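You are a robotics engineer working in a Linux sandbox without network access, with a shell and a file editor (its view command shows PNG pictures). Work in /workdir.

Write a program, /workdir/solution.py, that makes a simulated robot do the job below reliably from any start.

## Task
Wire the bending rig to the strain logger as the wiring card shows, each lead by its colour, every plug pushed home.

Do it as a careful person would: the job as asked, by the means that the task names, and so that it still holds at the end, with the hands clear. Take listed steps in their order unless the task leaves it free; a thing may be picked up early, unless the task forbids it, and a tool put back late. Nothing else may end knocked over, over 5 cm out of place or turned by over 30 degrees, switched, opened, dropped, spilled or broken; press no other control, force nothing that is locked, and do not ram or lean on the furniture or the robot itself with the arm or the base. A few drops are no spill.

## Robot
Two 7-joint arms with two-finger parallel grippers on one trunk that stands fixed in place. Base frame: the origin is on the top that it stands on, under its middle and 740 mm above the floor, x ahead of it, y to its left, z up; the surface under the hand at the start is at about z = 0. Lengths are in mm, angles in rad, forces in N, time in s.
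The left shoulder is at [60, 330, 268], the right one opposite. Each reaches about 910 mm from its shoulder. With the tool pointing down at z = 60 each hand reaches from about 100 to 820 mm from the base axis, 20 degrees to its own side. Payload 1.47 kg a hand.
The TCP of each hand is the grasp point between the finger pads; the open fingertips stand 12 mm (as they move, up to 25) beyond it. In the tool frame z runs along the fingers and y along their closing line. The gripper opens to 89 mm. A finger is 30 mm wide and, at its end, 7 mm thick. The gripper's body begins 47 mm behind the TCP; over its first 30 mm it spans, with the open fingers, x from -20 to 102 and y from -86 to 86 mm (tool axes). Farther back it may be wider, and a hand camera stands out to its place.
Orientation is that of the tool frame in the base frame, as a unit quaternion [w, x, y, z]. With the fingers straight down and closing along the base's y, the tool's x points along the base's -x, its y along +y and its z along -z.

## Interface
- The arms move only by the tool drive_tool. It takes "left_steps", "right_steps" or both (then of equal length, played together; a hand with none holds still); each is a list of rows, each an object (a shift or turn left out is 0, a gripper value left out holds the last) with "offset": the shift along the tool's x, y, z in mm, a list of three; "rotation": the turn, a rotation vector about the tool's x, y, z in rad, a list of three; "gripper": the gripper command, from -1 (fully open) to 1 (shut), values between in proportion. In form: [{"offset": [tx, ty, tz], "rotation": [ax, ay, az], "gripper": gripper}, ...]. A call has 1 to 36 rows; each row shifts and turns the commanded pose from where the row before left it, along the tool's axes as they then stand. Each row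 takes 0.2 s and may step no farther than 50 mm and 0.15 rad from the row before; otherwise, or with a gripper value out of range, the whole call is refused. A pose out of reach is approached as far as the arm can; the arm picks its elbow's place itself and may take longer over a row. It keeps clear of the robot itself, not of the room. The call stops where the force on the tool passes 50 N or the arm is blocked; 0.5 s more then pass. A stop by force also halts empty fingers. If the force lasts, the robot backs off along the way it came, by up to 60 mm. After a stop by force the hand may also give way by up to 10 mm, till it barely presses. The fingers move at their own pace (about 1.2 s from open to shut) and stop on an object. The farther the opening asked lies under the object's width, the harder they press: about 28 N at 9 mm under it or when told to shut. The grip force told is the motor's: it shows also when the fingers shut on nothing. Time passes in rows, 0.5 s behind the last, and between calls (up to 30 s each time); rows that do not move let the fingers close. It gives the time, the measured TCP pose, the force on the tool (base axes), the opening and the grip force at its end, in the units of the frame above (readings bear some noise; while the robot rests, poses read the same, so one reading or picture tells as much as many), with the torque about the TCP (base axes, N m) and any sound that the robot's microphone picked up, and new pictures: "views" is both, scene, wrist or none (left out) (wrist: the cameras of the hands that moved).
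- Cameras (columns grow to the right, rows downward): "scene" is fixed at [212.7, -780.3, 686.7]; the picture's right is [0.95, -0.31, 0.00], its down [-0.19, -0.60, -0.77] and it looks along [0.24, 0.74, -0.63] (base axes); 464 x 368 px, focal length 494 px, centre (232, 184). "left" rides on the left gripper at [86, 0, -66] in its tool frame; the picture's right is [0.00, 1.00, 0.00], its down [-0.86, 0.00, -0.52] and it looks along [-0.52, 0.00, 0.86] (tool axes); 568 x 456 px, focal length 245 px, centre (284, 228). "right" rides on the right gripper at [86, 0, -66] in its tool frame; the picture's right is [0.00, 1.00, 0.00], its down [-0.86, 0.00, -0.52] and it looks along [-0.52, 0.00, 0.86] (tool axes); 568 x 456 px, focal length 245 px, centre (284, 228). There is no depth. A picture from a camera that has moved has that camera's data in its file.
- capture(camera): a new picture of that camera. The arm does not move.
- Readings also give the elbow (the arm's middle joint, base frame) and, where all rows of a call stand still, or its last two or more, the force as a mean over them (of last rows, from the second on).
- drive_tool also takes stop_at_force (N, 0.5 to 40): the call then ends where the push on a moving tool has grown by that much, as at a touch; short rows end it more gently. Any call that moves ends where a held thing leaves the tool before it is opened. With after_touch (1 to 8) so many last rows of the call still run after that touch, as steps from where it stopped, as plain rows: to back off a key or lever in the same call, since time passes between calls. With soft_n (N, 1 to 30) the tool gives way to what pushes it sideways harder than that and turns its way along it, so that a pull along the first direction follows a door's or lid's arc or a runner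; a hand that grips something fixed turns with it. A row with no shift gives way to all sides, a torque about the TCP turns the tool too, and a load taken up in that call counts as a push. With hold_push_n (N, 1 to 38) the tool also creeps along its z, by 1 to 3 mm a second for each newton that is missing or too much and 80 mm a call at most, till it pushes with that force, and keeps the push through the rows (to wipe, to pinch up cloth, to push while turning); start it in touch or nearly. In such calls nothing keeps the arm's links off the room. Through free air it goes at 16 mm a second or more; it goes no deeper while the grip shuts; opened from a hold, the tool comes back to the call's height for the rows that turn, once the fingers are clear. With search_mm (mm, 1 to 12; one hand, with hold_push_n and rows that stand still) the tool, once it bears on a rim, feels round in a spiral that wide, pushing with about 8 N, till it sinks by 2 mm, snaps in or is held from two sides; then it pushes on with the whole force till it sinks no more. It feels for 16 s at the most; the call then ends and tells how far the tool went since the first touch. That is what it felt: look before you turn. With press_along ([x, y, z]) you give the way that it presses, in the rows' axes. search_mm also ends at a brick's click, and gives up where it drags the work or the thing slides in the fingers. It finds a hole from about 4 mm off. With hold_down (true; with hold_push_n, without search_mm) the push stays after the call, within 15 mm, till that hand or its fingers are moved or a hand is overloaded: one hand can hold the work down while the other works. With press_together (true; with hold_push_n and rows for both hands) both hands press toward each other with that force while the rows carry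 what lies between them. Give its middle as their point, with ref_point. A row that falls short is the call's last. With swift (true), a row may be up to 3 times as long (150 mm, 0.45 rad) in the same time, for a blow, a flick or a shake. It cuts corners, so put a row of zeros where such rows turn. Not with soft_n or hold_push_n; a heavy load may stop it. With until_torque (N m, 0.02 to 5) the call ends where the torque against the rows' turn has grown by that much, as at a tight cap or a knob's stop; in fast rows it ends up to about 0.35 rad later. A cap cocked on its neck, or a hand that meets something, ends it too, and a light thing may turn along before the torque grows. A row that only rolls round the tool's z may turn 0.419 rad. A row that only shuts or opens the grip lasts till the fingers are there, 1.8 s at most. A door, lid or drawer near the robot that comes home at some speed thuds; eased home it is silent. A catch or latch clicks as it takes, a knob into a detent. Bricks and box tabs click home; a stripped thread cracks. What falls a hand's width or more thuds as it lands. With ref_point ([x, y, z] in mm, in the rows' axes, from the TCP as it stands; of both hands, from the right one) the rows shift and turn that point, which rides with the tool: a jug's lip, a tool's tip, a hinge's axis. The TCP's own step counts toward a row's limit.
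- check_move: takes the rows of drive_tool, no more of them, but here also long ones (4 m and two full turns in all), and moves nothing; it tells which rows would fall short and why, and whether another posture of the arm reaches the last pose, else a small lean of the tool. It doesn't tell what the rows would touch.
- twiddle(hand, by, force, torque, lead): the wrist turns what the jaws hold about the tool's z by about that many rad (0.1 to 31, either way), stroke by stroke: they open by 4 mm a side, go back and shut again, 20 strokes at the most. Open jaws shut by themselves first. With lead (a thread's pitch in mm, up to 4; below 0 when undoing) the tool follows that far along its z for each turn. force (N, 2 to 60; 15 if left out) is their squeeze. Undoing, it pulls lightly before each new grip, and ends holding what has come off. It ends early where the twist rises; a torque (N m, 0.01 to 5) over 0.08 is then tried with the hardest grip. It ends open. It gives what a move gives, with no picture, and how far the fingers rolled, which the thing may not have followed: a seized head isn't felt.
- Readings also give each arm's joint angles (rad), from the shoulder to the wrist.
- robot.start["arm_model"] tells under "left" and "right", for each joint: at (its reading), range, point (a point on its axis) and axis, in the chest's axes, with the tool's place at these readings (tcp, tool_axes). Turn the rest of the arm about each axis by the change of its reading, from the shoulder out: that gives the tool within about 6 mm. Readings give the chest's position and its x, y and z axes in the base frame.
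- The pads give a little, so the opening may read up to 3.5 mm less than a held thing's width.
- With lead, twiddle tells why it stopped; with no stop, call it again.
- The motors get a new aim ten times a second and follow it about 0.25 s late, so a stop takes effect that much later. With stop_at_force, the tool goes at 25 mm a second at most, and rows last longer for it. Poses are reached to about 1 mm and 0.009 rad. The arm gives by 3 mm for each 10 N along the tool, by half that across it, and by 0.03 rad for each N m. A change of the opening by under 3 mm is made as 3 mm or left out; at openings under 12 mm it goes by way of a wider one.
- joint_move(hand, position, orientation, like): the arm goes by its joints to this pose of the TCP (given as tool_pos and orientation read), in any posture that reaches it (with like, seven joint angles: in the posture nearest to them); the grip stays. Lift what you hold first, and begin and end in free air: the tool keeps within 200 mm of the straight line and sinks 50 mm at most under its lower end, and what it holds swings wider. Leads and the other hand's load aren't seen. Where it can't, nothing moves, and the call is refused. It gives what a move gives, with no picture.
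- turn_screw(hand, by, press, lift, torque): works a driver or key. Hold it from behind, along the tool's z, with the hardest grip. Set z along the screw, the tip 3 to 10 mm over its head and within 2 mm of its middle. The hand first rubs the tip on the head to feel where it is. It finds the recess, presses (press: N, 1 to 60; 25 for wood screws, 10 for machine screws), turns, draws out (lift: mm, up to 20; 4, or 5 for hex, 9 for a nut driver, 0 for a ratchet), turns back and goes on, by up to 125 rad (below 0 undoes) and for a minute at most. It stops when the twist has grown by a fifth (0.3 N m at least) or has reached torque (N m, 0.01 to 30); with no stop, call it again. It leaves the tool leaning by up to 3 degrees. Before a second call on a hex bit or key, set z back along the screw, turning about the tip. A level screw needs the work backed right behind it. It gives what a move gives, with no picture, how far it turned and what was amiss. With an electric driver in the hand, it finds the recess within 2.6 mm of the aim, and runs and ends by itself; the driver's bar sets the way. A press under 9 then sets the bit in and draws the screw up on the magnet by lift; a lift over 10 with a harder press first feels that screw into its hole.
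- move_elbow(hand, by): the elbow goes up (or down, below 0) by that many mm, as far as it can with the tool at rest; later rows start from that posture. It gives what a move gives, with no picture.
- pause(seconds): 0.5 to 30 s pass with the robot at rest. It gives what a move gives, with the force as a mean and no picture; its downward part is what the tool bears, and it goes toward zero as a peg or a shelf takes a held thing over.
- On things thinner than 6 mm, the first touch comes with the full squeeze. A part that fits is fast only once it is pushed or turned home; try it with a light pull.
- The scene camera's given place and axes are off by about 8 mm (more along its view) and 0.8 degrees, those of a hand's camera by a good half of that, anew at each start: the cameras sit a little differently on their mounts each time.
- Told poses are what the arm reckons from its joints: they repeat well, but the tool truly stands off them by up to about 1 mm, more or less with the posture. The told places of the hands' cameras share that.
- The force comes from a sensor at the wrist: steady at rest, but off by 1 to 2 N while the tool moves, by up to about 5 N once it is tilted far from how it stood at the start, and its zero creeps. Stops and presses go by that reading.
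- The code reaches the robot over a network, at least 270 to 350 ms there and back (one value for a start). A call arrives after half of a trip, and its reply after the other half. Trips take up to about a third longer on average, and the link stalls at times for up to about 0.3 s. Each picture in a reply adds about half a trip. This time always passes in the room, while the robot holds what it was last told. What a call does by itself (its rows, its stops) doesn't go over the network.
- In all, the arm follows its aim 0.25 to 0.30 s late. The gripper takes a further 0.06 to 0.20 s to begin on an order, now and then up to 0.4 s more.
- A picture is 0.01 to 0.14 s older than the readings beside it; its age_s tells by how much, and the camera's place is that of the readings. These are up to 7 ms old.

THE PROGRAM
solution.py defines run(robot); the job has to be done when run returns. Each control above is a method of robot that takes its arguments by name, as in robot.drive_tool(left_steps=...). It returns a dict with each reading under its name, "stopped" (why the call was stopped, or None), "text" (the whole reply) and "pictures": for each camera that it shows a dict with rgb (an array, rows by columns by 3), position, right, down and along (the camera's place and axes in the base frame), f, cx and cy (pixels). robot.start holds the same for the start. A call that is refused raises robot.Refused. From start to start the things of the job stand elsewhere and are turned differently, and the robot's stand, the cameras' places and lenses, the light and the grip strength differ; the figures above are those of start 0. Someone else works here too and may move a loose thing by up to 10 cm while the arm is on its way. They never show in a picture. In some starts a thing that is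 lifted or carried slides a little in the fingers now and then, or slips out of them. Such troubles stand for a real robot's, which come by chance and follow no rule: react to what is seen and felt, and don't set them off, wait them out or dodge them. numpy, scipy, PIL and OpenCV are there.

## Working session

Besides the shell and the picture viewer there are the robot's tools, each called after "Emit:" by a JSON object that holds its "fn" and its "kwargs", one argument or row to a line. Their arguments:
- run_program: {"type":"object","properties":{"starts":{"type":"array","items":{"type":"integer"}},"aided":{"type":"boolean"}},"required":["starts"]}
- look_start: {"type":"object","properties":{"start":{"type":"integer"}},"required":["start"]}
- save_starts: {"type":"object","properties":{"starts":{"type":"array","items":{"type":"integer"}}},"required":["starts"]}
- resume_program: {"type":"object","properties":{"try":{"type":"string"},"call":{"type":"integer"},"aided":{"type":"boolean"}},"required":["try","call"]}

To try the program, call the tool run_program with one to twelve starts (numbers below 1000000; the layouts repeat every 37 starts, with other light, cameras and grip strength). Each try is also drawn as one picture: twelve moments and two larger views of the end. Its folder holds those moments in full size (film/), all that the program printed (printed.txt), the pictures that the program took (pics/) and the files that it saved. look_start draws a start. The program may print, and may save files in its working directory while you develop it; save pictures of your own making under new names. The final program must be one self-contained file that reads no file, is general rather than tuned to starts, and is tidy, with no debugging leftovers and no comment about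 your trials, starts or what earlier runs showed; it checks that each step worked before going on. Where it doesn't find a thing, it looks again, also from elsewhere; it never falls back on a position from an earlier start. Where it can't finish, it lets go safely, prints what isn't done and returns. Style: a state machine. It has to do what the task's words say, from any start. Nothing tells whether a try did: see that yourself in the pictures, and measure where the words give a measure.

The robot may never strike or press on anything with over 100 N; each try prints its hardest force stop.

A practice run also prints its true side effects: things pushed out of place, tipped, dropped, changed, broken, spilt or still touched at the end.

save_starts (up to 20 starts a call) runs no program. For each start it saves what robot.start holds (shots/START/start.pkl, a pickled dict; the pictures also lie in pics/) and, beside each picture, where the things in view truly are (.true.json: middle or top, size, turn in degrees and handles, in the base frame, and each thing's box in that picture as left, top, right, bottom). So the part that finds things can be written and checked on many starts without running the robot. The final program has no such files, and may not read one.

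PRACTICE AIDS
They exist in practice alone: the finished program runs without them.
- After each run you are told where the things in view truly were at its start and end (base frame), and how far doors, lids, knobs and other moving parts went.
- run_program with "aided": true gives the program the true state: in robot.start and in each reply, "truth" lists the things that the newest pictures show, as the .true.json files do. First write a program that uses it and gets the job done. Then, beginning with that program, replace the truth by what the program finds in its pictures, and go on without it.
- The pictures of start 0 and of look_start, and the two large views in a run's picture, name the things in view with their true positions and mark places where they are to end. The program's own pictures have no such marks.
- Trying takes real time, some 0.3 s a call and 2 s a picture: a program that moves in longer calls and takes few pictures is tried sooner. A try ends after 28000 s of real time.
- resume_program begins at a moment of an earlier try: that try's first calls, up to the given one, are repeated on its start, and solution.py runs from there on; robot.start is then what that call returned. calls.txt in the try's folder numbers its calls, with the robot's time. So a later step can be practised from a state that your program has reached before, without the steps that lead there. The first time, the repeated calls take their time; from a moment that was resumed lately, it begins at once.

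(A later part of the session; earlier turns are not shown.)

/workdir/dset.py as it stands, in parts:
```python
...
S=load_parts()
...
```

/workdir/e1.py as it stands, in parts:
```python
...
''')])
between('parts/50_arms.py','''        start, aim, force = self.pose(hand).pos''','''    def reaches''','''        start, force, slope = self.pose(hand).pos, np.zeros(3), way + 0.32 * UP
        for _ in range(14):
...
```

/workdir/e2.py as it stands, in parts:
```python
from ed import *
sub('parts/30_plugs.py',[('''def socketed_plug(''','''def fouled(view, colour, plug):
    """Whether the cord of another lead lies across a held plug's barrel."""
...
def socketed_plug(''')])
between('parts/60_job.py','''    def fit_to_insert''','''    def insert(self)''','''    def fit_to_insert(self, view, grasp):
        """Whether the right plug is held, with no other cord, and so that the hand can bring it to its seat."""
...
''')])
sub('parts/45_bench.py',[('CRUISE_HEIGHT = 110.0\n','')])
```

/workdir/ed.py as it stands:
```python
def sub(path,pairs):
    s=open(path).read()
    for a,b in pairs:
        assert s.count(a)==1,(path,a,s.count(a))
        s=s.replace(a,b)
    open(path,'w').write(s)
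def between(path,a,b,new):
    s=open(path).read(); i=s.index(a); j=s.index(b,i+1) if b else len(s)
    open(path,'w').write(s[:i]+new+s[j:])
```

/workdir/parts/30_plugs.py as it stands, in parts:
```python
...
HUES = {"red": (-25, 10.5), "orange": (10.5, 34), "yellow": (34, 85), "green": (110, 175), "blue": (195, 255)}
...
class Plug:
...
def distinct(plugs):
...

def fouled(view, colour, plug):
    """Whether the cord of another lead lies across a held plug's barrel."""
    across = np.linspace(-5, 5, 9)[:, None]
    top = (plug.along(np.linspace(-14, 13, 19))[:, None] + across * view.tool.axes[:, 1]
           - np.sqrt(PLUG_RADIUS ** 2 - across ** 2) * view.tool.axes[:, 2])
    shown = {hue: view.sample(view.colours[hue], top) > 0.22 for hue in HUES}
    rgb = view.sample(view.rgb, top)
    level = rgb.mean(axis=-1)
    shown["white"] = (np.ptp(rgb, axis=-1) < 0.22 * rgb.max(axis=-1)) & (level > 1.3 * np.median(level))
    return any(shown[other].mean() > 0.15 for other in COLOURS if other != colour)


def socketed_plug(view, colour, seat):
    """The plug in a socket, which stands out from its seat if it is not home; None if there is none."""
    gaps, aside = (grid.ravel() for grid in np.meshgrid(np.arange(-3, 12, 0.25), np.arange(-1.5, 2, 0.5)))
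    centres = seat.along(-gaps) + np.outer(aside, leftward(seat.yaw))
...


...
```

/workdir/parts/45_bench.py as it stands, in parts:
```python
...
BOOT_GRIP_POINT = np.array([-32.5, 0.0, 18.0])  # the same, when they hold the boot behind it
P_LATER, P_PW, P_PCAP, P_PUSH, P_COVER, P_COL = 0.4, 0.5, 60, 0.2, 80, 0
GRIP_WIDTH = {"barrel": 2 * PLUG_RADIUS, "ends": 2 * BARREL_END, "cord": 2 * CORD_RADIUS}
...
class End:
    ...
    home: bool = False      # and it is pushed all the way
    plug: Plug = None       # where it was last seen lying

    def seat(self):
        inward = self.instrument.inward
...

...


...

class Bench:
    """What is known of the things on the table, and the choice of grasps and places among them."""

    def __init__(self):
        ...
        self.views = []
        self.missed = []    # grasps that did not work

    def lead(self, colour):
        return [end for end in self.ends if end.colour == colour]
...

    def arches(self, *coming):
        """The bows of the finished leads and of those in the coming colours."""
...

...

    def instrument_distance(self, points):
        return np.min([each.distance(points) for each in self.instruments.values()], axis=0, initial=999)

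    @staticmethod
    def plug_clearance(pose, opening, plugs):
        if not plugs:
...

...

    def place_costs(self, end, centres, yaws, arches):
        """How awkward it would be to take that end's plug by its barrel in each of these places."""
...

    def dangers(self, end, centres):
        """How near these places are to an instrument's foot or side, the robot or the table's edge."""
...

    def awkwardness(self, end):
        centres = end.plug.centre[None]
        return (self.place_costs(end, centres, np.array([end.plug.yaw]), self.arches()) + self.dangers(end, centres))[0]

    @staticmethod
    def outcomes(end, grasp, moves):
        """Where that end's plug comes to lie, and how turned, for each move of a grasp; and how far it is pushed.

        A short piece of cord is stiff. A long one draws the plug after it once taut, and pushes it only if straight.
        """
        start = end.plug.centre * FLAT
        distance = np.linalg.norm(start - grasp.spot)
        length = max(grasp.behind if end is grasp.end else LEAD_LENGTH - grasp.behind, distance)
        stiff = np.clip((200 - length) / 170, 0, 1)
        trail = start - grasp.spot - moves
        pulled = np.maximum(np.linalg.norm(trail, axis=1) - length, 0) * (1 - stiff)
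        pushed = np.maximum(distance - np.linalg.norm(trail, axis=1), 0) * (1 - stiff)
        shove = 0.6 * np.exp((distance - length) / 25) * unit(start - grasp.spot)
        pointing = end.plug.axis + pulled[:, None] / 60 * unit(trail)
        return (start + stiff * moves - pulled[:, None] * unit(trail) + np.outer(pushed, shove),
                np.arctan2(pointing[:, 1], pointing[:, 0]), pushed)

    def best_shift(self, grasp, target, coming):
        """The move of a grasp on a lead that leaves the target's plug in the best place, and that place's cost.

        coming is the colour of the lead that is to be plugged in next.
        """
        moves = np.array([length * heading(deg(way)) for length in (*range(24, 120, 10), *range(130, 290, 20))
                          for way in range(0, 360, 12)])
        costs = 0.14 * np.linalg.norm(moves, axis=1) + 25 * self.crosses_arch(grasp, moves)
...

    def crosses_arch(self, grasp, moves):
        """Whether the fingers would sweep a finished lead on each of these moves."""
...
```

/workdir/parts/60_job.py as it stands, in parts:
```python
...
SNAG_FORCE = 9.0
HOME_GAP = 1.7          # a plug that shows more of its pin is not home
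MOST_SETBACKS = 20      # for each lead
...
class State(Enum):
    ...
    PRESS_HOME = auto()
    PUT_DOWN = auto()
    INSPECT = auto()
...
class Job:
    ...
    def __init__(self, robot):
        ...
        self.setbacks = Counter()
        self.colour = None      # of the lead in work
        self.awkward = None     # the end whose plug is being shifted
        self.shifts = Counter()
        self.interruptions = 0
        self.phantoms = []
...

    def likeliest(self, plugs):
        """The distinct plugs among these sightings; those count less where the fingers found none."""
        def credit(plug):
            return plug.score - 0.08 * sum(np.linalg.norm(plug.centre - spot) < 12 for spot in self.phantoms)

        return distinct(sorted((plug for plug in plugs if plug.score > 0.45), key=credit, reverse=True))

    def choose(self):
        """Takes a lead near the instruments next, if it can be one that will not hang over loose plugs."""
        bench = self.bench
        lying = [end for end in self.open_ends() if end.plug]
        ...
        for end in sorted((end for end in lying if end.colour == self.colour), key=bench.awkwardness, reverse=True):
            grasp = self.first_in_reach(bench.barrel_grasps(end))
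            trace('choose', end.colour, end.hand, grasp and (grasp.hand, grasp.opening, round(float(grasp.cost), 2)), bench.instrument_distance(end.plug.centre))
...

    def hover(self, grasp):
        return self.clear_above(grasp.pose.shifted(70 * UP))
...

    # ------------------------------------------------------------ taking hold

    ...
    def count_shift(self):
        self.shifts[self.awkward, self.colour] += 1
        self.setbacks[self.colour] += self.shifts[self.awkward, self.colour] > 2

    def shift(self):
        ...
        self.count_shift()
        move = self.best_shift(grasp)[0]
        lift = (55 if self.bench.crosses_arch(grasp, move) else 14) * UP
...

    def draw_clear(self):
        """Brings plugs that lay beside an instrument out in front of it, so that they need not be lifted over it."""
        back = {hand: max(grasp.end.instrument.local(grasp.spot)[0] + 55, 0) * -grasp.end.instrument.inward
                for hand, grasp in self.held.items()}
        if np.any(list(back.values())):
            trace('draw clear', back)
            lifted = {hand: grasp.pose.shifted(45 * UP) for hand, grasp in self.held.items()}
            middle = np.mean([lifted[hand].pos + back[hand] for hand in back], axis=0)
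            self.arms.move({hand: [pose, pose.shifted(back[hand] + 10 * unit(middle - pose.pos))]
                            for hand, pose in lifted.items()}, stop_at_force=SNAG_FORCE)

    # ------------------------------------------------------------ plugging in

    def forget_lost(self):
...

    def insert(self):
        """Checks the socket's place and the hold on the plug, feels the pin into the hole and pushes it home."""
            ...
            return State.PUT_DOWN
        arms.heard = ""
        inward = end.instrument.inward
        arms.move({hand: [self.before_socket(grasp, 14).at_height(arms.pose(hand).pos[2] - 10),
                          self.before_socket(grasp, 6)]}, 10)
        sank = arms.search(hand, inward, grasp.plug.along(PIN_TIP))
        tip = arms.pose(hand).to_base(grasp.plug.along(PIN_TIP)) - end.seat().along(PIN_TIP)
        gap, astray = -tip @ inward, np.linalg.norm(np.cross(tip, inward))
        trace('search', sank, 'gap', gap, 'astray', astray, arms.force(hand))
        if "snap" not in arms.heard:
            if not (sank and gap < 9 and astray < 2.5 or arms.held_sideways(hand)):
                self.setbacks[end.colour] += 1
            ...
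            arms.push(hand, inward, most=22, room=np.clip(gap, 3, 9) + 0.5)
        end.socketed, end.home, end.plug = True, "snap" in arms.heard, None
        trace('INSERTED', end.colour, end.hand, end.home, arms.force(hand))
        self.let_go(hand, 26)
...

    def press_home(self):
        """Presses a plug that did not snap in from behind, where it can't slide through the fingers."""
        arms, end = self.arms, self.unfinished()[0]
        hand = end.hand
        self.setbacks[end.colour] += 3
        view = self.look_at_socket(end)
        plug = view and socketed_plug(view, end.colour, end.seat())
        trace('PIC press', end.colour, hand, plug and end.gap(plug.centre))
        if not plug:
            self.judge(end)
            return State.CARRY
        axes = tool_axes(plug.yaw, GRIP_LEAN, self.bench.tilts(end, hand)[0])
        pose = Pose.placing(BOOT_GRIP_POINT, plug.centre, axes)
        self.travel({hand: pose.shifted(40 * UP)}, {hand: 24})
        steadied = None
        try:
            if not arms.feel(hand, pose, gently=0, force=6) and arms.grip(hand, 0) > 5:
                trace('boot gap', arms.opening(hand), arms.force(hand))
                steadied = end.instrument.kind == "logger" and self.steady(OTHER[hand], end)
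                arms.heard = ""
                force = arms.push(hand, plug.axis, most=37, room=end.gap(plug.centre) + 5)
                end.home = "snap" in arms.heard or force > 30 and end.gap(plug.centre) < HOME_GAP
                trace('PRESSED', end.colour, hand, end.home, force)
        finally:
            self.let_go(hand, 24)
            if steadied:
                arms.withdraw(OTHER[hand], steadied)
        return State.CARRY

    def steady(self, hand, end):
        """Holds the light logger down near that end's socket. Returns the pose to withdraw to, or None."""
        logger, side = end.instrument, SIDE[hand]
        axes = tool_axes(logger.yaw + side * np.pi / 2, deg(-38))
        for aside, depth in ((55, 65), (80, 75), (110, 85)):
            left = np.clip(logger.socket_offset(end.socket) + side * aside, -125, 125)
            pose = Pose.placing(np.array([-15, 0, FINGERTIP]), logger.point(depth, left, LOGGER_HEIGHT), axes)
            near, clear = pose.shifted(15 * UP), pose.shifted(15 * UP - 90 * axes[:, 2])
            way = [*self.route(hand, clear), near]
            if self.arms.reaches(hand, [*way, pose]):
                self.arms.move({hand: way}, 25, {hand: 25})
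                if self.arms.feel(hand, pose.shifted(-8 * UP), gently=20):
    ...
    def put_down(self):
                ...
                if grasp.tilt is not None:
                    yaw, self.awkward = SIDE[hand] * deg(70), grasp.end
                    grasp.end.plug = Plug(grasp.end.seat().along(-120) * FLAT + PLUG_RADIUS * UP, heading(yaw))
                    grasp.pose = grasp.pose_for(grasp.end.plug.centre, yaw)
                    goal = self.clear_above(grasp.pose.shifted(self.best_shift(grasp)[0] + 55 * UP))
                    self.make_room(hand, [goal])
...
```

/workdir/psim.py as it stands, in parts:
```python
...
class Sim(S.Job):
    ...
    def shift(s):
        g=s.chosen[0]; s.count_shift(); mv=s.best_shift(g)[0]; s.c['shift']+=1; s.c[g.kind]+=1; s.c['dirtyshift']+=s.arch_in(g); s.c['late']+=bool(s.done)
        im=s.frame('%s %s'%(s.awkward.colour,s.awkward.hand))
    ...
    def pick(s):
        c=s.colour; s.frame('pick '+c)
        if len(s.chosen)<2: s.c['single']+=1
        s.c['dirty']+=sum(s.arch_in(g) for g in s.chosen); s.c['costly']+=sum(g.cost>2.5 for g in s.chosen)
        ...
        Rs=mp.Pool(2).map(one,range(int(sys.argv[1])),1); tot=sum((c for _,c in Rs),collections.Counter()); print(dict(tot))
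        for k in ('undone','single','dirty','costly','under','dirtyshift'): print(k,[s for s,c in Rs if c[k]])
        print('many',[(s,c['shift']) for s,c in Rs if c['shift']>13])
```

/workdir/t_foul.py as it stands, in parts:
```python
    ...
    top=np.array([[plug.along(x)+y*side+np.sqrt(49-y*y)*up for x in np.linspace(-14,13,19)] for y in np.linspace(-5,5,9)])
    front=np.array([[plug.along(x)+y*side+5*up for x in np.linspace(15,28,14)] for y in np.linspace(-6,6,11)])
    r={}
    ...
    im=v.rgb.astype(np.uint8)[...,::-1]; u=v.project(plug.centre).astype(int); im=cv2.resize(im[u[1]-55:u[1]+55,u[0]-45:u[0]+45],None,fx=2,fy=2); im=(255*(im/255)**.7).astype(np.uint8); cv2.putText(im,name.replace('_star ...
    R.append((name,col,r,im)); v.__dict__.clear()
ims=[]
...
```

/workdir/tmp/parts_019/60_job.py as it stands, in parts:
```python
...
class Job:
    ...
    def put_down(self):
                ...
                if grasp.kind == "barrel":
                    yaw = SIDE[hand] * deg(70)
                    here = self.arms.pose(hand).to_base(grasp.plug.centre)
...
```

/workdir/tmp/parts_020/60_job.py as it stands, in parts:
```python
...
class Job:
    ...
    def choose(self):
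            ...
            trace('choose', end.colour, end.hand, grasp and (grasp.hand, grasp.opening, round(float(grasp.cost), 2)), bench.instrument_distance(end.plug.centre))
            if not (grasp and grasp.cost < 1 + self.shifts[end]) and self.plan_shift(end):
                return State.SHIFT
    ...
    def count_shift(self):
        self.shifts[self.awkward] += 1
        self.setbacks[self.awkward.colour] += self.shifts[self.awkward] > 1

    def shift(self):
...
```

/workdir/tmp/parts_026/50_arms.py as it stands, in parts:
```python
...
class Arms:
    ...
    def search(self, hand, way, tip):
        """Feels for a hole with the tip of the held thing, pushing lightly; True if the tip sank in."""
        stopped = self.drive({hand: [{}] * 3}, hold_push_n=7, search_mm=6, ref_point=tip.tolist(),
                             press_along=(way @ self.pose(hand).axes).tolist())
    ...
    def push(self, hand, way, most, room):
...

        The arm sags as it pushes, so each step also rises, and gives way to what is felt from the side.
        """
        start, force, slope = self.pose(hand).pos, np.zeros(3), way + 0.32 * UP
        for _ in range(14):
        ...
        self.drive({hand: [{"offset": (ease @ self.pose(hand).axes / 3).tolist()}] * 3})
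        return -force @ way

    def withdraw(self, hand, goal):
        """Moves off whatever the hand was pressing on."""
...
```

```bash
cd /workdir
cat > e3.py <<'E'
from ed import *
B='parts/45_bench.py'; J='parts/60_job.py'
sub(B,[('P_LATER, P_PW, P_PCAP, P_PUSH, P_COVER, P_COL = 0.4, 0.5, 60, 0.2, 80, 0','P_IN, P_PW, P_PCAP, P_PUSH, P_NEAR, P_TOL, P_STICK = 25, 0.6, 60, 0.2, 0.03, 10, 10'),
('''        self.missed = []    # grasps that did not work
''','''        self.missed = []    # grasps that did not work
        self.order = ()     # the colours of the leads still to do
'''),
('''class Bench:''','''def enclosed(points, line):
    """Whether each point lies within the line, closed end to end, as seen from above."""
    outline = line[:, :2].astype(np.float32)
    return np.array([cv2.pointPolygonTest(outline, point[:2].tolist(), False) > 0 for point in points])


class Bench:''')])
between(B,'    def arches(self','    def instrument_distance','''    def finished(self):
        return [colour for colour in COLOURS if all(end.socketed for end in self.lead(colour))]

    def earlier(self, colour):
        """The leads that will be finished when that one's turn comes."""
        return [*self.finished(), *itertools.takewhile(lambda other: other != colour, self.order)]

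    def arches(self):
        return np.reshape([self.arch(colour) for colour in self.finished()], (-1, 3))

    def overhang(self, centres, colours):
        """How much the bows of these leads would hinder a grasp in each of the places."""
        return np.max([0 * centres[:, 0], *(np.maximum(46 - level_distance(centres, arch), 0) + P_IN * enclosed(centres, arch)
                                            for arch in map(self.arch, colours))], axis=0)

    def covered(self, end, colours):
        return self.overhang(end.plug.centre[None], colours)[0] > P_TOL

''')
between(B,'    def place_costs','    def dangers','''    def cramping(self, end, centres, yaws):
        """How much room the hand would lack to take that end's plug by its barrel in each of these places."""
        cameras = centres - 95 * heading(yaws) + 65 * UP
        return np.maximum([2 * (85 - self.instrument_distance(centres)), 2 * (45 - self.instrument_distance(cameras)),
                           0.3 * (70 + end.instrument.local(centres)[:, 0]), 205 - shoulder_distance(end.hand, centres),
                           0.3 * (170 - centres[:, 0]), -0.5 * SIDE[end.hand] * centres[:, 1]], 0).sum(axis=0)

    def place_costs(self, end, centres, yaws):
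        """How awkward these places would be for that end's plug, with the other leads counted in."""
        centres = centres * FLAT + PLUG_RADIUS * UP
        spots = np.array([(a, b) for a in np.linspace(-27, 15, 8) for b in np.linspace(-22, 22, 11)])
        low, high = self.clutter(end.colour, centres[:, None] + spots[:, :1] * heading(yaws)[:, None]
                                 + spots[:, 1:] * leftward(yaws)[:, None])
        crowding = sum(np.maximum(2 * (32 - plug.distance(centres)), 0) for plug in self.lying(but=end))
        return (self.cramping(end, centres, yaws) + self.overhang(centres, self.earlier(end.colour))
                + crowding + 90 * low + 120 * high)

''')
between(B,'    def awkwardness','    @staticmethod\n    def outcomes','''    def awkwardness(self, end):
        centres = end.plug.centre[None]
        return (self.place_costs(end, centres, np.array([end.plug.yaw])) + self.dangers(end, centres))[0]

    def plan_order(self, urgency):
        """Orders the leads, each with its urgency, so that the least shifting keeps loose plugs from under the bows.

        A lead's two plugs can be moved toward the instruments one by one, but along the lead only together.
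        """
        sideways, forward = np.mgrid[-180:181:15, -120:121:15]
        moves = np.column_stack([forward.ravel(), sideways.ravel(), np.zeros(forward.size)])
        effort = 6 * (sideways != 0) + 0.05 * np.abs(sideways) + 12 * (forward != 0) + 0.1 * np.abs(forward)
        costs, overhangs = {}, {}
        for end in (end for end in self.ends if end.plug):
            centres = end.plug.centre + moves
            costs[end] = effort.ravel() + self.cramping(end, centres, end.plug.yaw) + self.dangers(end, centres)
            overhangs[end] = {colour: self.overhang(centres, [colour]) for colour in COLOURS}

        @lru_cache(maxsize=None)
        def trouble(colour, earlier):
            totals = [costs[end] + np.max([0 * costs[end], *map(overhangs[end].get, earlier)], axis=0)
                      for end in self.lead(colour) if end.plug]
            return np.reshape(totals, (-1, *effort.shape)).min(axis=2).sum(axis=0).min()

        finished, planned = frozenset(self.finished()), tuple(colour for colour in self.order if colour in urgency)
        self.order = min(itertools.permutations(urgency), key=lambda order: P_STICK * (order != planned) + sum(
            trouble(colour, finished.union(order[:rank])) + rank * urgency[colour] for rank, colour in enumerate(order)))

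''')
between(B,'    def best_shift','    def crosses_arch','''    def best_shift(self, grasp, target):
        """The move of a grasp on a lead that leaves the target's plug in the best place, and what is gained by it."""
        moves = np.array([0 * UP, *(length * heading(deg(way)) for length in (*range(24, 120, 10), *range(130, 290, 20))
                                    for way in range(0, 360, 12))])
        costs = np.zeros(len(moves))
        for end in self.lead(target.colour):
            if end.plug:
                centres, yaws, pushed = self.outcomes(end, grasp, moves)
                awkward = self.place_costs(end, centres, yaws)
                costs += awkward if end is target else P_PW * np.minimum(awkward, P_PCAP)
                costs += P_PUSH * pushed + self.dangers(end, centres)
            elif end.socketed:
                spans = np.linalg.norm(grasp.spot + moves - end.seat().centre, axis=1)
                costs[spans > max(LEAD_LENGTH - 60 - grasp.behind, spans[0])] = np.inf
        efforts = 0.14 * np.linalg.norm(moves, axis=1) + 15 * self.crosses_arch(grasp, moves)
        for k in np.argsort(costs + efforts)[:np.isfinite(costs).sum()]:
            if k and all(comfortable(grasp.hand, pose) and self.clearance(pose, grasp.opening) > 4
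                         for pose in grasp.pose.steps_to(grasp.pose.shifted(moves[k]), 30)):
                return moves[k], costs[0] - costs[k]
        return 0 * UP, -np.inf

''')
between(J,'    def choose(self)','    def hover','''    def urgency(self, colour):
        """A lead that is begun or lies near the instruments goes early, one that has given trouble late."""
        ends = self.bench.lead(colour)
        distance = np.mean([self.bench.instrument_distance(end.plug.centre) for end in ends if end.plug])
        return 30 * any(end.socketed for end in ends) - P_NEAR * distance - 4 * self.setbacks[colour]

    def choose(self):
        """Has plugs shifted that lie badly or would come under a finished lead; then takes the next lead."""
        bench = self.bench
        lying = [end for end in self.open_ends() if end.plug]
        if not lying:
            return State.INSPECT
        bench.plan_order({end.colour: self.urgency(end.colour) for end in lying})
        first = bench.order[0]
        trace('lead', first, ''.join(c[0] for c in bench.order))
        grasps = []
        for end in sorted(lying, key=lambda end: (bench.order.index(end.colour), -bench.awkwardness(end))):
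            options, shifts = bench.barrel_grasps(end), self.shifts[end]
            if end.colour == first:
                grasp = self.first_in_reach(options)
                trace('choose', end.colour, end.hand, grasp and (grasp.hand, grasp.opening, round(float(grasp.cost), 2)), bench.instrument_distance(end.plug.centre))
                if not (grasp and grasp.cost < 1 + shifts) and self.plan_shift(end, urgent=True):
                    return State.SHIFT
                grasps += [grasp] if grasp else []
            elif shifts < 2 + bench.covered(end, [first]) and (bench.covered(end, bench.earlier(end.colour)) or not options):
                if self.plan_shift(end, urgent=False):
                    return State.SHIFT
        if not grasps:
            self.setbacks[first] += 4
            return State.SURVEY
        apart = sum(SIDE[grasp.hand] * grasp.pose.pos[1] for grasp in grasps)
        self.chosen = grasps if apart > 280 and all(grasp.hand == grasp.end.hand for grasp in grasps) else grasps[:1]
        return State.PICK

''')
between(J,'    def best_shift(self','    # ------------------------------------------------------------ taking hold','''    def plan_shift(self, end, urgent):
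        """Chooses a grasp on an awkward plug, its cord or the lead's other plug to move it by; False if none will do."""
        bench, partner = self.bench, self.bench.partner(end)
        choices = bench.end_grasps(end), bench.cord_grasps(end), bench.end_grasps(partner) if partner.plug else []
        gains = {grasp: bench.best_shift(grasp, end)[1] for grasp in filter(None, map(self.first_in_reach, choices))}
        trace('shift options', end.colour, end.hand, [(g.kind, g.end.hand[0], g.hand[0], round(float(g.cost), 1), round(float(c), 1)) for g, c in gains.items()])
        useful = [grasp for grasp, gain in gains.items() if gain > (15 if grasp.end is partner else 7) and (urgent or grasp.cost < 4)]
        if urgent and not useful:
            useful = [grasp for grasp, gain in gains.items() if grasp.end is end and gain > -20]
        self.awkward, self.chosen = end, sorted(useful, key=lambda grasp: grasp.cost + (grasp.end is partner) - gains[grasp] / 30)[:1]
        return bool(self.chosen)

''')
sub(J,[('''        self.colour = None      # of the lead in work
''',''),('''        self.shifts = Counter()
''','''        self.shifts = Counter()  # of each end since the last plug went in
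'''),
('''        self.shifts[self.awkward, self.colour] += 1
        self.setbacks[self.colour] += self.shifts[self.awkward, self.colour] > 2
''','''        self.shifts[self.awkward] += 1
        self.setbacks[self.awkward.colour] += self.shifts[self.awkward] > 3
'''),('move = self.best_shift(grasp)[0]','move = self.bench.best_shift(grasp, self.awkward)[0]'),
('yaw, self.awkward = SIDE[hand] * deg(70), grasp.end','yaw = SIDE[hand] * deg(70)'),('grasp.pose.shifted(self.best_shift(grasp)[0] + 55','grasp.pose.shifted(self.bench.best_shift(grasp, grasp.end)[0] + 55'),
('''        trace('INSERTED',''','''        self.shifts.clear()
        trace('INSERTED',''')])
sub('psim.py',[('mv=s.best_shift(g)[0]','mv=s.bench.best_shift(g,s.awkward)[0]'),("c=s.colour; s.frame","c=s.bench.order[0]; s.shifts.clear(); s.c['pocket']+=any(S.enclosed(g.end.plug.centre[None],A)[0] for g in s.chosen for A in s.done.values()); s.c['near']+=any(S.level_distance(g.end.plug.centre,A)<30 for g in s.chosen for A in s.done.values()); s.frame"),
("'under','dirtyshift')","'under','dirtyshift','pocket','near')")])
E
python3 e3.py; ./build.sh; python3 lint.py solution.py; time python3 psim.py 80
```

```text
undefined {}
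unused []
unknown attr set()
{'shift': 583, 'ends': 515, 'late': 167, 'costly': np.int64(2), 'cord': 68, 'under': 3, 'dirtyshift': 3, 'single': 2, 'near': 1}
undone []
single [39, 53]
dirty []
costly [0, 13]
under [11, 13, 58]
dirtyshift [26, 45]
pocket []
near [71]
many [(13, 20), (41, 14), (43, 14), (53, 14), (60, 14), (71, 14), (75, 14)]
real	6m22.843s
user	12m33.708s
sys	0m2.492s
```

```bash
cd /workdir && T=1 L=28 python3 psim.py v 13 | grep "^lead" | awk '{printf "%s ", $3}'
```

```text
ybwogr ybwogr ybwogr ybwogr ybwogr ybwogr ybwogr ybwogr bwogyr bwogyr bwogyr bwogyr bwogyr bwogyr bwogyr wogyr wogyr wogyr wogyr ogyr gyr gyr gyr gyr yr r 
```

View /workdir/tmp/m.png

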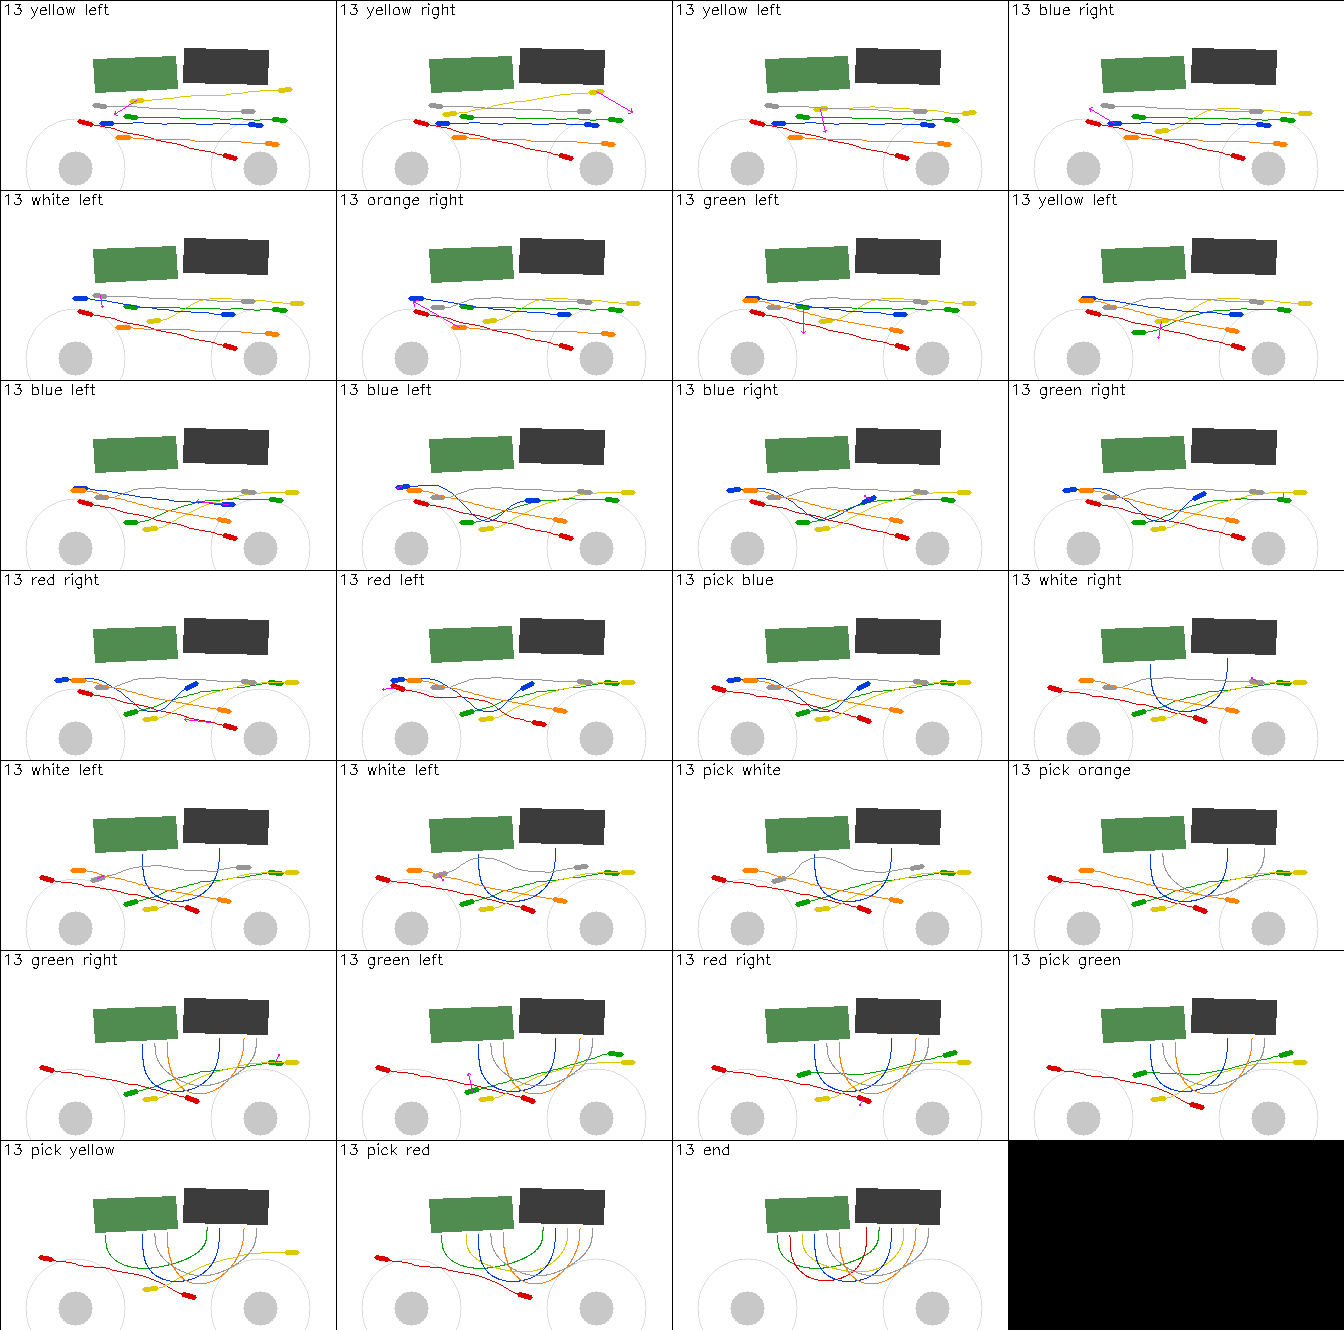

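```bash
cd /workdir && python3 - <<'E'
from ed import *
sub('parts/60_job.py',[('''            options, shifts = bench.barrel_grasps(end), self.shifts[end]
''',''),('grasp = self.first_in_reach(options)','grasp = self.first_in_reach(bench.barrel_grasps(end))'),('grasp.cost < 1 + shifts)','grasp.cost < 1 + self.shifts[end])'),
('''            elif shifts < 2 + bench.covered(end, [first]) and (bench.covered(end, bench.earlier(end.colour)) or not options):
                if self.plan_shift(end, urgent=False):
                    return State.SHIFT
''','''            elif self.shifts[end] < 3 and bench.covered(end, [first]) and self.plan_shift(end, urgent=False):
                return State.SHIFT
'''),(' and (urgent or grasp.cost < 4)]',']')])
sub('psim.py',[("        if len(s.chosen)<2","        s.c['cross']+=sum(cKDTree(s.dense(s.rods[o].pts())).query(s.dense(s.rods[c].pts()))[0].min()<2 for o in W if o!=c and o not in s.done)\n        if len(s.chosen)<2")])
E
./build.sh; time python3 psim.py 80
```

```text
{'shift': 432, 'ends': 360, 'late': 307, 'cross': np.int64(143), 'costly': np.int64(1), 'pocket': 4, 'cord': 72, 'near': 5, 'dirtyshift': 6}
undone []
single []
dirty []
costly [0]
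under []
dirtyshift [31, 41, 43, 53, 60]
pocket [2, 19, 28, 71]
near [20, 26, 47, 65, 71]
many [(41, 14)]
real	4m11.106s
user	8m7.438s
sys	0m6.027s
```

```bash
cd /workdir && T=1 L=36 python3 psim.py v 13 41 | grep "^lead" | awk '{printf "%s ", $3}'
```

```text
ybwogr ybwogr ybwogr ybwogr ybwogr bwogr bwogr bwogr wogr wogr ogr ogr gr gr gr r r r ywrgbo ywrgbo ywrgbo ywrgbo ywrgbo wrgbo wrgbo rgbo rgbo rgbo gbo gbo gbo bo bo bo o o o o 
```

View /workdir/tmp/m.png

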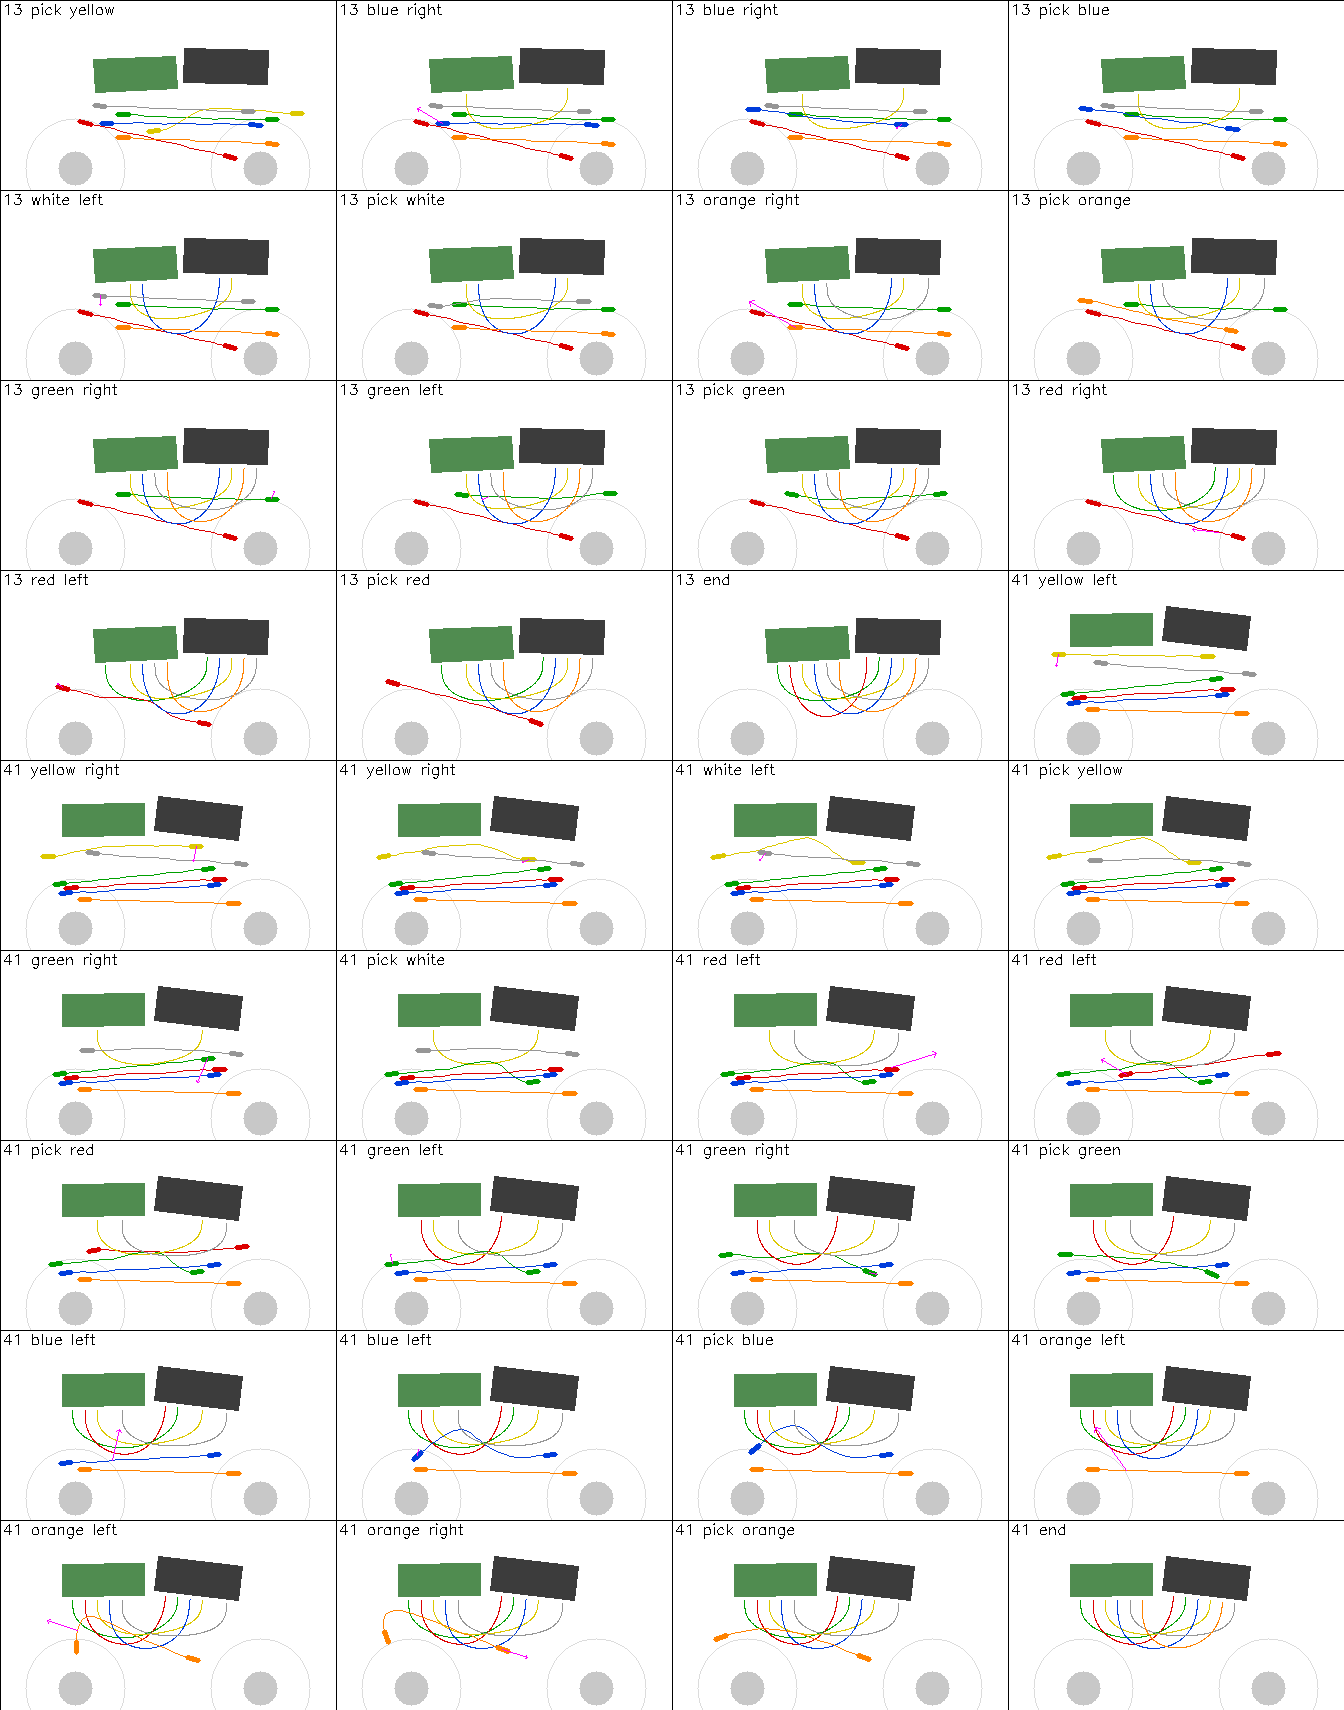

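```bash
cd /workdir && python3 - <<'E'
from ed import *
sub('parts/45_bench.py',[('''        efforts = 0.14 * np.linalg.norm(moves, axis=1) + 15 * self.crosses_arch(grasp, moves)
''','''        efforts = (0.14 * np.linalg.norm(moves, axis=1) + 18 * self.crosses_arch(grasp, moves)
                   + 0.5 * self.overhang(grasp.spot + moves, self.finished()))
''')])
sub('t_foul.py',[("np.linspace(15,28,14)] for y in np.linspace(-6,6,11)])","np.linspace(16,28,13)] for y in np.linspace(-6,6,11)])"),("+5*up for","+3*up for"),("R.append((name,col,r,im))","[cv2.circle(im,tuple(((q-u+[45,55])*2).astype(int).tolist()),1,(255,0,255)) for q in v.project(front)[::10,::12].reshape(-1,2)]; R.append((name,col,r,im))")])
E
./build.sh; (python3 psim.py 80 > tmp/psim.txt &) ; python3 t_foul.py new
```

```text
red 0 [(0.05, '019_5:249', 'o'), (0.04, '026_5:92', 'o'), (0.04, '026_13:950', 'o'), (0.03, '020_2:400', 'o')]
red 1 [(0.01, '026_8:229', 'o'), (0.01, '026_13:950', 'o'), (0.01, '020_2:415', 'o'), (0.0, '026_8:356', 'b')]
orange 0 [(0.05, '026_13:205', 'y'), (0.02, '020_13:185', 'y'), (0.01, '026_5:289', 'y'), (0.01, '026_3:246', 'y')]
orange 1 [(0.22, '026_5:557', 'w'), (0.01, '026_5:810', 'r'), (0.01, '026_16:417', 'r'), (0.01, '020_9:291', 'r')]
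yellow 0 [(0.31, '020_3:362', 'g'), (0.0, '026_8:405', 'r'), (0.0, '026_8:392', 'r'), (0.0, '026_8:356', 'b')]
yellow 1 [(0.13, '020_3:362', 'g'), (0.0, '026_8:405', 'r'), (0.0, '026_8:392', 'r'), (0.0, '026_8:356', 'b')]
green 0 [(0.0, '026_8:405', 'r'), (0.0, '026_8:392', 'r'), (0.0, '026_8:356', 'b'), (0.0, '026_8:342', 'b')]
green 1 [(0.0, '026_8:405', 'r'), (0.0, '026_8:392', 'r'), (0.0, '026_8:356', 'b'), (0.0, '026_8:342', 'b')]
blue 0 [(0.0, '026_8:405', 'r'), (0.0, '026_8:392', 'r'), (0.0, '026_8:287', 'g'), (0.0, '026_8:274', 'g')]
blue 1 [(0.0, '026_8:405', 'r'), (0.0, '026_8:392', 'r'), (0.0, '026_8:287', 'g'), (0.0, '026_8:274', 'g')]
white 0 [(0.09, '026_13:513', 'g'), (0.08, '020_7:300', 'b'), (0.07, '020_9:228', 'g'), (0.06, '026_1:158', 'g')]
white 1 [(0.0, '026_8:405', 'r'), (0.0, '026_8:392', 'r'), (0.0, '026_8:356', 'b'), (0.0, '026_8:342', 'b')]
```

View /workdir/tmp/m.png

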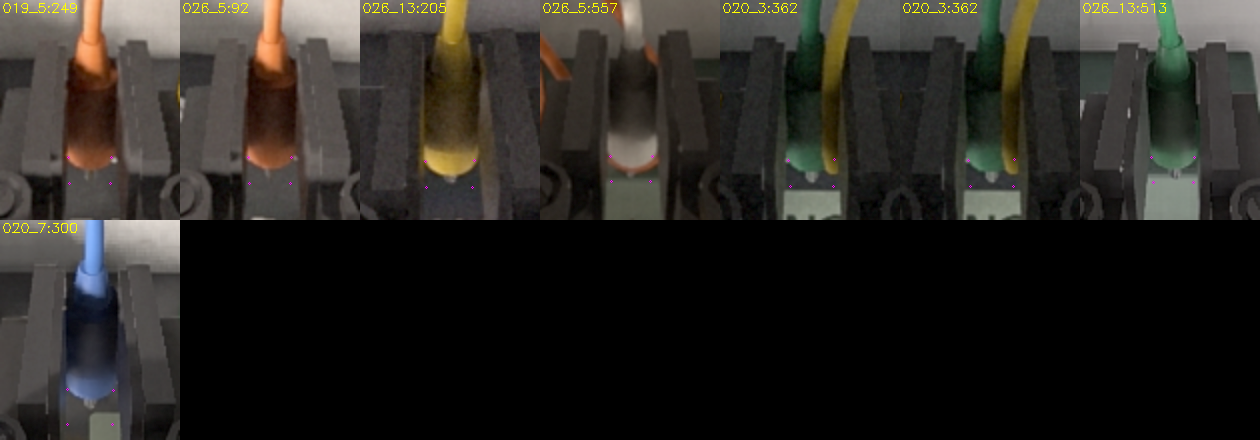

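```bash
cd /workdir && cat > e4.py <<'E'
from ed import *
B='parts/45_bench.py'; J='parts/60_job.py'; A='parts/50_arms.py'
between('parts/30_plugs.py','def fouled','def socketed_plug','''def fouled(view, colour, plug):
    """Whether the cord of another lead lies on a held plug's barrel or hangs on its pin."""
    _, sideways, down = view.tool.axes.T
    across = np.linspace(-5, 5, 9)[:, None]
    barrel, pin = (plug.along(np.arange(*stretch))[:, None] + across * sideways for stretch in ((-14, 14), (16, 29)))
    barrel, pin = barrel - np.sqrt(PLUG_RADIUS ** 2 - across ** 2) * down, pin - 3 * down
    rgb = view.sample(view.rgb, barrel)
    level = rgb.mean(axis=-1)
    whitish = (np.ptp(rgb, axis=-1) < 0.22 * rgb.max(axis=-1)) & (level > 1.3 * np.median(level))
    return (colour != "white" and whitish.mean() > 0.15
            or any((view.sample(view.colours[hue], part) > 0.22).mean() > share
                   for hue in HUES if hue != colour for part, share in ((barrel, 0.15), (pin, 0.07))))


''')
sub(A,[('search_mm=6','search_mm=4'),('way + 0.32 * UP','way + 0.32 * way[0] * UP'),
('''        return -force @ way

    def withdraw''','''        return -force @ way, went

    def withdraw'''),('''from the side.
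''','''from the side.
        Returns the last force and how far the hand went.
''')])
sub(B,[('''    plug: Plug = None       # where it was last seen lying
''','''    plug: Plug = None       # where it was last seen lying
    presses: int = 0        # on its boot, since it was put in
'''),('''    def instrument_distance(''','''    def behind_instruments(self, point):
        return min(self.instruments.values(), key=lambda each: each.distance(point)).local(point)[0] > 105

    def instrument_distance(''')])
between(J,'    def likeliest','    def urgency','''    def likeliest(self, plugs):
        """The distinct plugs among these sightings that can be of one lead; those count less where none was found."""
        def credit(plug):
            return plug.score - 0.08 * sum(np.linalg.norm(plug.centre - spot) < 12 for spot in self.phantoms)

        plugs = [plug for plug in plugs if plug.score > 0.45 and not self.bench.behind_instruments(plug.centre)]
        plugs = distinct(sorted(plugs, key=credit, reverse=True))
        return [plug for plug in plugs if np.linalg.norm(plug.centre - plugs[0].centre) < LEAD_LENGTH + 25]

''')
between(J,'    def draw_clear','    # ------------------------------------------------------------ plugging in','''    def draw_clear(self):
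        """Backs the held plugs' pins from under any cord, lifts them and brings them in front of the instruments."""
        ways = {}
        for hand, grasp in self.held.items():
            instrument, pose = grasp.end.instrument, self.arms.pose(hand)
            backed = pose.shifted(-22 * heading(pose.yaw))
            if self.bench.clearance(backed, 14) > 4 and self.arms.reaches(hand, [backed]):
                pose = backed
            out = -max(instrument.local(pose.pos)[0] + 55, 0) * instrument.inward
            ways[hand] = [pose, pose.shifted(40 * UP), pose.shifted(40 * UP + out)]
        self.arms.move(ways, stop_at_force=SNAG_FORCE)

''')
between(J,'''        arms.heard = ""
        inward = end''','''        end.socketed, end.home, end.plug = True''','''        arms.heard = ""
        inward = end.instrument.inward
        if not self.enter_hole(grasp):
            self.setbacks[end.colour] += 1
            grasp.tries += 1
            arms.move({hand: [arms.pose(hand).shifted(-20 * inward)]}, 3)
            return State.CARRY if grasp.tries < 2 else State.PUT_DOWN
        if "snap" not in arms.heard:
            arms.push(hand, inward, most=22, room=np.clip(self.way_to_go(grasp) @ inward, 3, 10) + 0.5)
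''')
sub(J,[('''    def insert(self)''','''    def way_to_go(self, grasp):
        """From the tip of a held plug's pin to where it is when the plug is home."""
        return grasp.end.seat().along(PIN_TIP) - self.arms.pose(grasp.hand).to_base(grasp.plug.along(PIN_TIP))

    def enter_hole(self, grasp):
        """Feels the pin into its hole, with a search only if it meets the rim; True if it is in."""
        arms, hand, inward = self.arms, grasp.hand, grasp.end.instrument.inward
        arms.move({hand: [self.before_socket(grasp, 14).at_height(arms.pose(hand).pos[2] - 10),
                          self.before_socket(grasp, 6)]}, 10)
        arms.move({hand: [self.before_socket(grasp, 4)]})
        arms.feel(hand, self.before_socket(grasp, BARREL_END - PIN_TIP), gently=20, force=6)
        trace('feel', self.way_to_go(grasp) @ np.column_stack([inward, np.cross(UP, inward), UP]), arms.force(hand))
        if self.way_to_go(grasp) @ inward < ENTERED_GAP:
            return True
        sank = arms.search(hand, inward, grasp.plug.along(PIN_TIP))
        gap, astray = self.way_to_go(grasp) @ inward, np.linalg.norm(np.cross(self.way_to_go(grasp), inward))
        trace('search', sank, 'gap', gap, 'astray', astray, arms.force(hand))
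        return "snap" in arms.heard or sank and gap < ENTERED_GAP and astray < 2.5 or arms.held_sideways(hand)

    def insert(self)'''),
('''HOME_GAP = 1.7 ''','''ENTERED_GAP = 9.5       # a plug that shows less of its pin is in the hole
HOME_GAP = 1.7 '''),('''    PUT_DOWN = auto()''','''    UNPLUG = auto()
    PUT_DOWN = auto()''')])
between(J,'    def press_home','    def steady(self','''    def press_home(self):
        """Presses a plug that did not snap in from behind, where it can't slide through the fingers."""
        end = self.unfinished()[0]
        self.setbacks[end.colour] += 2
        plug = self.look_at_plug(end)
        if not plug:
            return State.CARRY
        gap = end.gap(plug.centre)
        if end.presses >= 2 and gap > HOME_GAP:
            return State.UNPLUG
        end.presses += 1
        try:
            if self.grip_socketed(end, plug, BOOT_GRIP_POINT) > 5:
                force, _ = self.push_steadied(end, plug.axis, most=37, room=gap + 5)
                end.home = "snap" in self.arms.heard or force > 30 and gap < HOME_GAP
                trace('PRESSED', end.colour, end.hand, end.home, force)
        finally:
            self.let_go(end.hand, 24)
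        return State.CARRY

    def unplug(self):
        """Draws out a plug that will not go home, as when a cord is pinched under it, to start it afresh."""
        arms, end = self.arms, self.unfinished()[0]
        hand, end.presses = end.hand, 0
        plug = self.look_at_plug(end)
        if not plug:
            return State.CARRY
        if self.grip_socketed(end, plug, GRIP_POINT) > 11:
            pose = arms.pose(hand)
            if self.push_steadied(end, -plug.axis, most=30, room=16)[1] > 14:
                end.socketed = False
                self.held[hand] = Grasp(end, "barrel", hand, pose, 26, 0, tilt=0.0,
                                        plug=Plug(pose.to_tool(plug.centre), plug.axis @ pose.axes))
                arms.withdraw(hand, pose.shifted(-30 * plug.axis))
                trace('UNPLUGGED', end.colour, hand, arms.opening(hand))
                return State.PUT_DOWN
        self.let_go(hand, 24)
        return State.CARRY

    def look_at_plug(self, end):
        """The plug in that end's socket. If there is none to be seen, that is looked into."""
        view = self.look_at_socket(end)
        plug = view and socketed_plug(view, end.colour, end.seat())
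        trace('PIC press', end.colour, end.hand, plug and end.gap(plug.centre))
        if not plug:
            self.judge(end)
        return plug

    def grip_socketed(self, end, plug, grip_point):
        """Shuts the fingers on a plug in its socket and returns their opening; 0 if they did not get there."""
        axes = tool_axes(plug.yaw, GRIP_LEAN, self.bench.tilts(end, end.hand)[0])
        pose = Pose.placing(grip_point, plug.centre, axes)
        self.travel({end.hand: pose.shifted(40 * UP - 3 * plug.axis)}, {end.hand: 24})
        return 0 if self.arms.feel(end.hand, pose, gently=0, force=6) else self.arms.grip(end.hand, 0)

    def push_steadied(self, end, way, most, room):
        """Pushes or pulls a socketed plug while the other hand keeps the light logger from sliding."""
        other = OTHER[end.hand]
        clear = end.instrument.kind == "logger" and self.steady(other, end)
        self.arms.heard = ""
        outcome = self.arms.push(end.hand, way, most, room)
        if clear:
            self.arms.withdraw(other, clear)
        return outcome

''')
sub(J,[('Holds the light logger down near','Holds the logger down near')])
E
sleep 200; cat tmp/psim.txt; python3 e4.py; ./build.sh; python3 lint.py solution.py
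```

```text
{'shift': 430, 'ends': 367, 'late': 305, 'cross': np.int64(145), 'costly': np.int64(1), 'pocket': 5, 'cord': 63, 'near': 7}
undone []
single []
dirty []
costly [0]
under []
dirtyshift []
pocket [2, 19, 28, 43, 71]
near [20, 26, 43, 47, 60, 71, 74]
many [(41, 14)]
undefined {}
unused []
unknown attr set()
```

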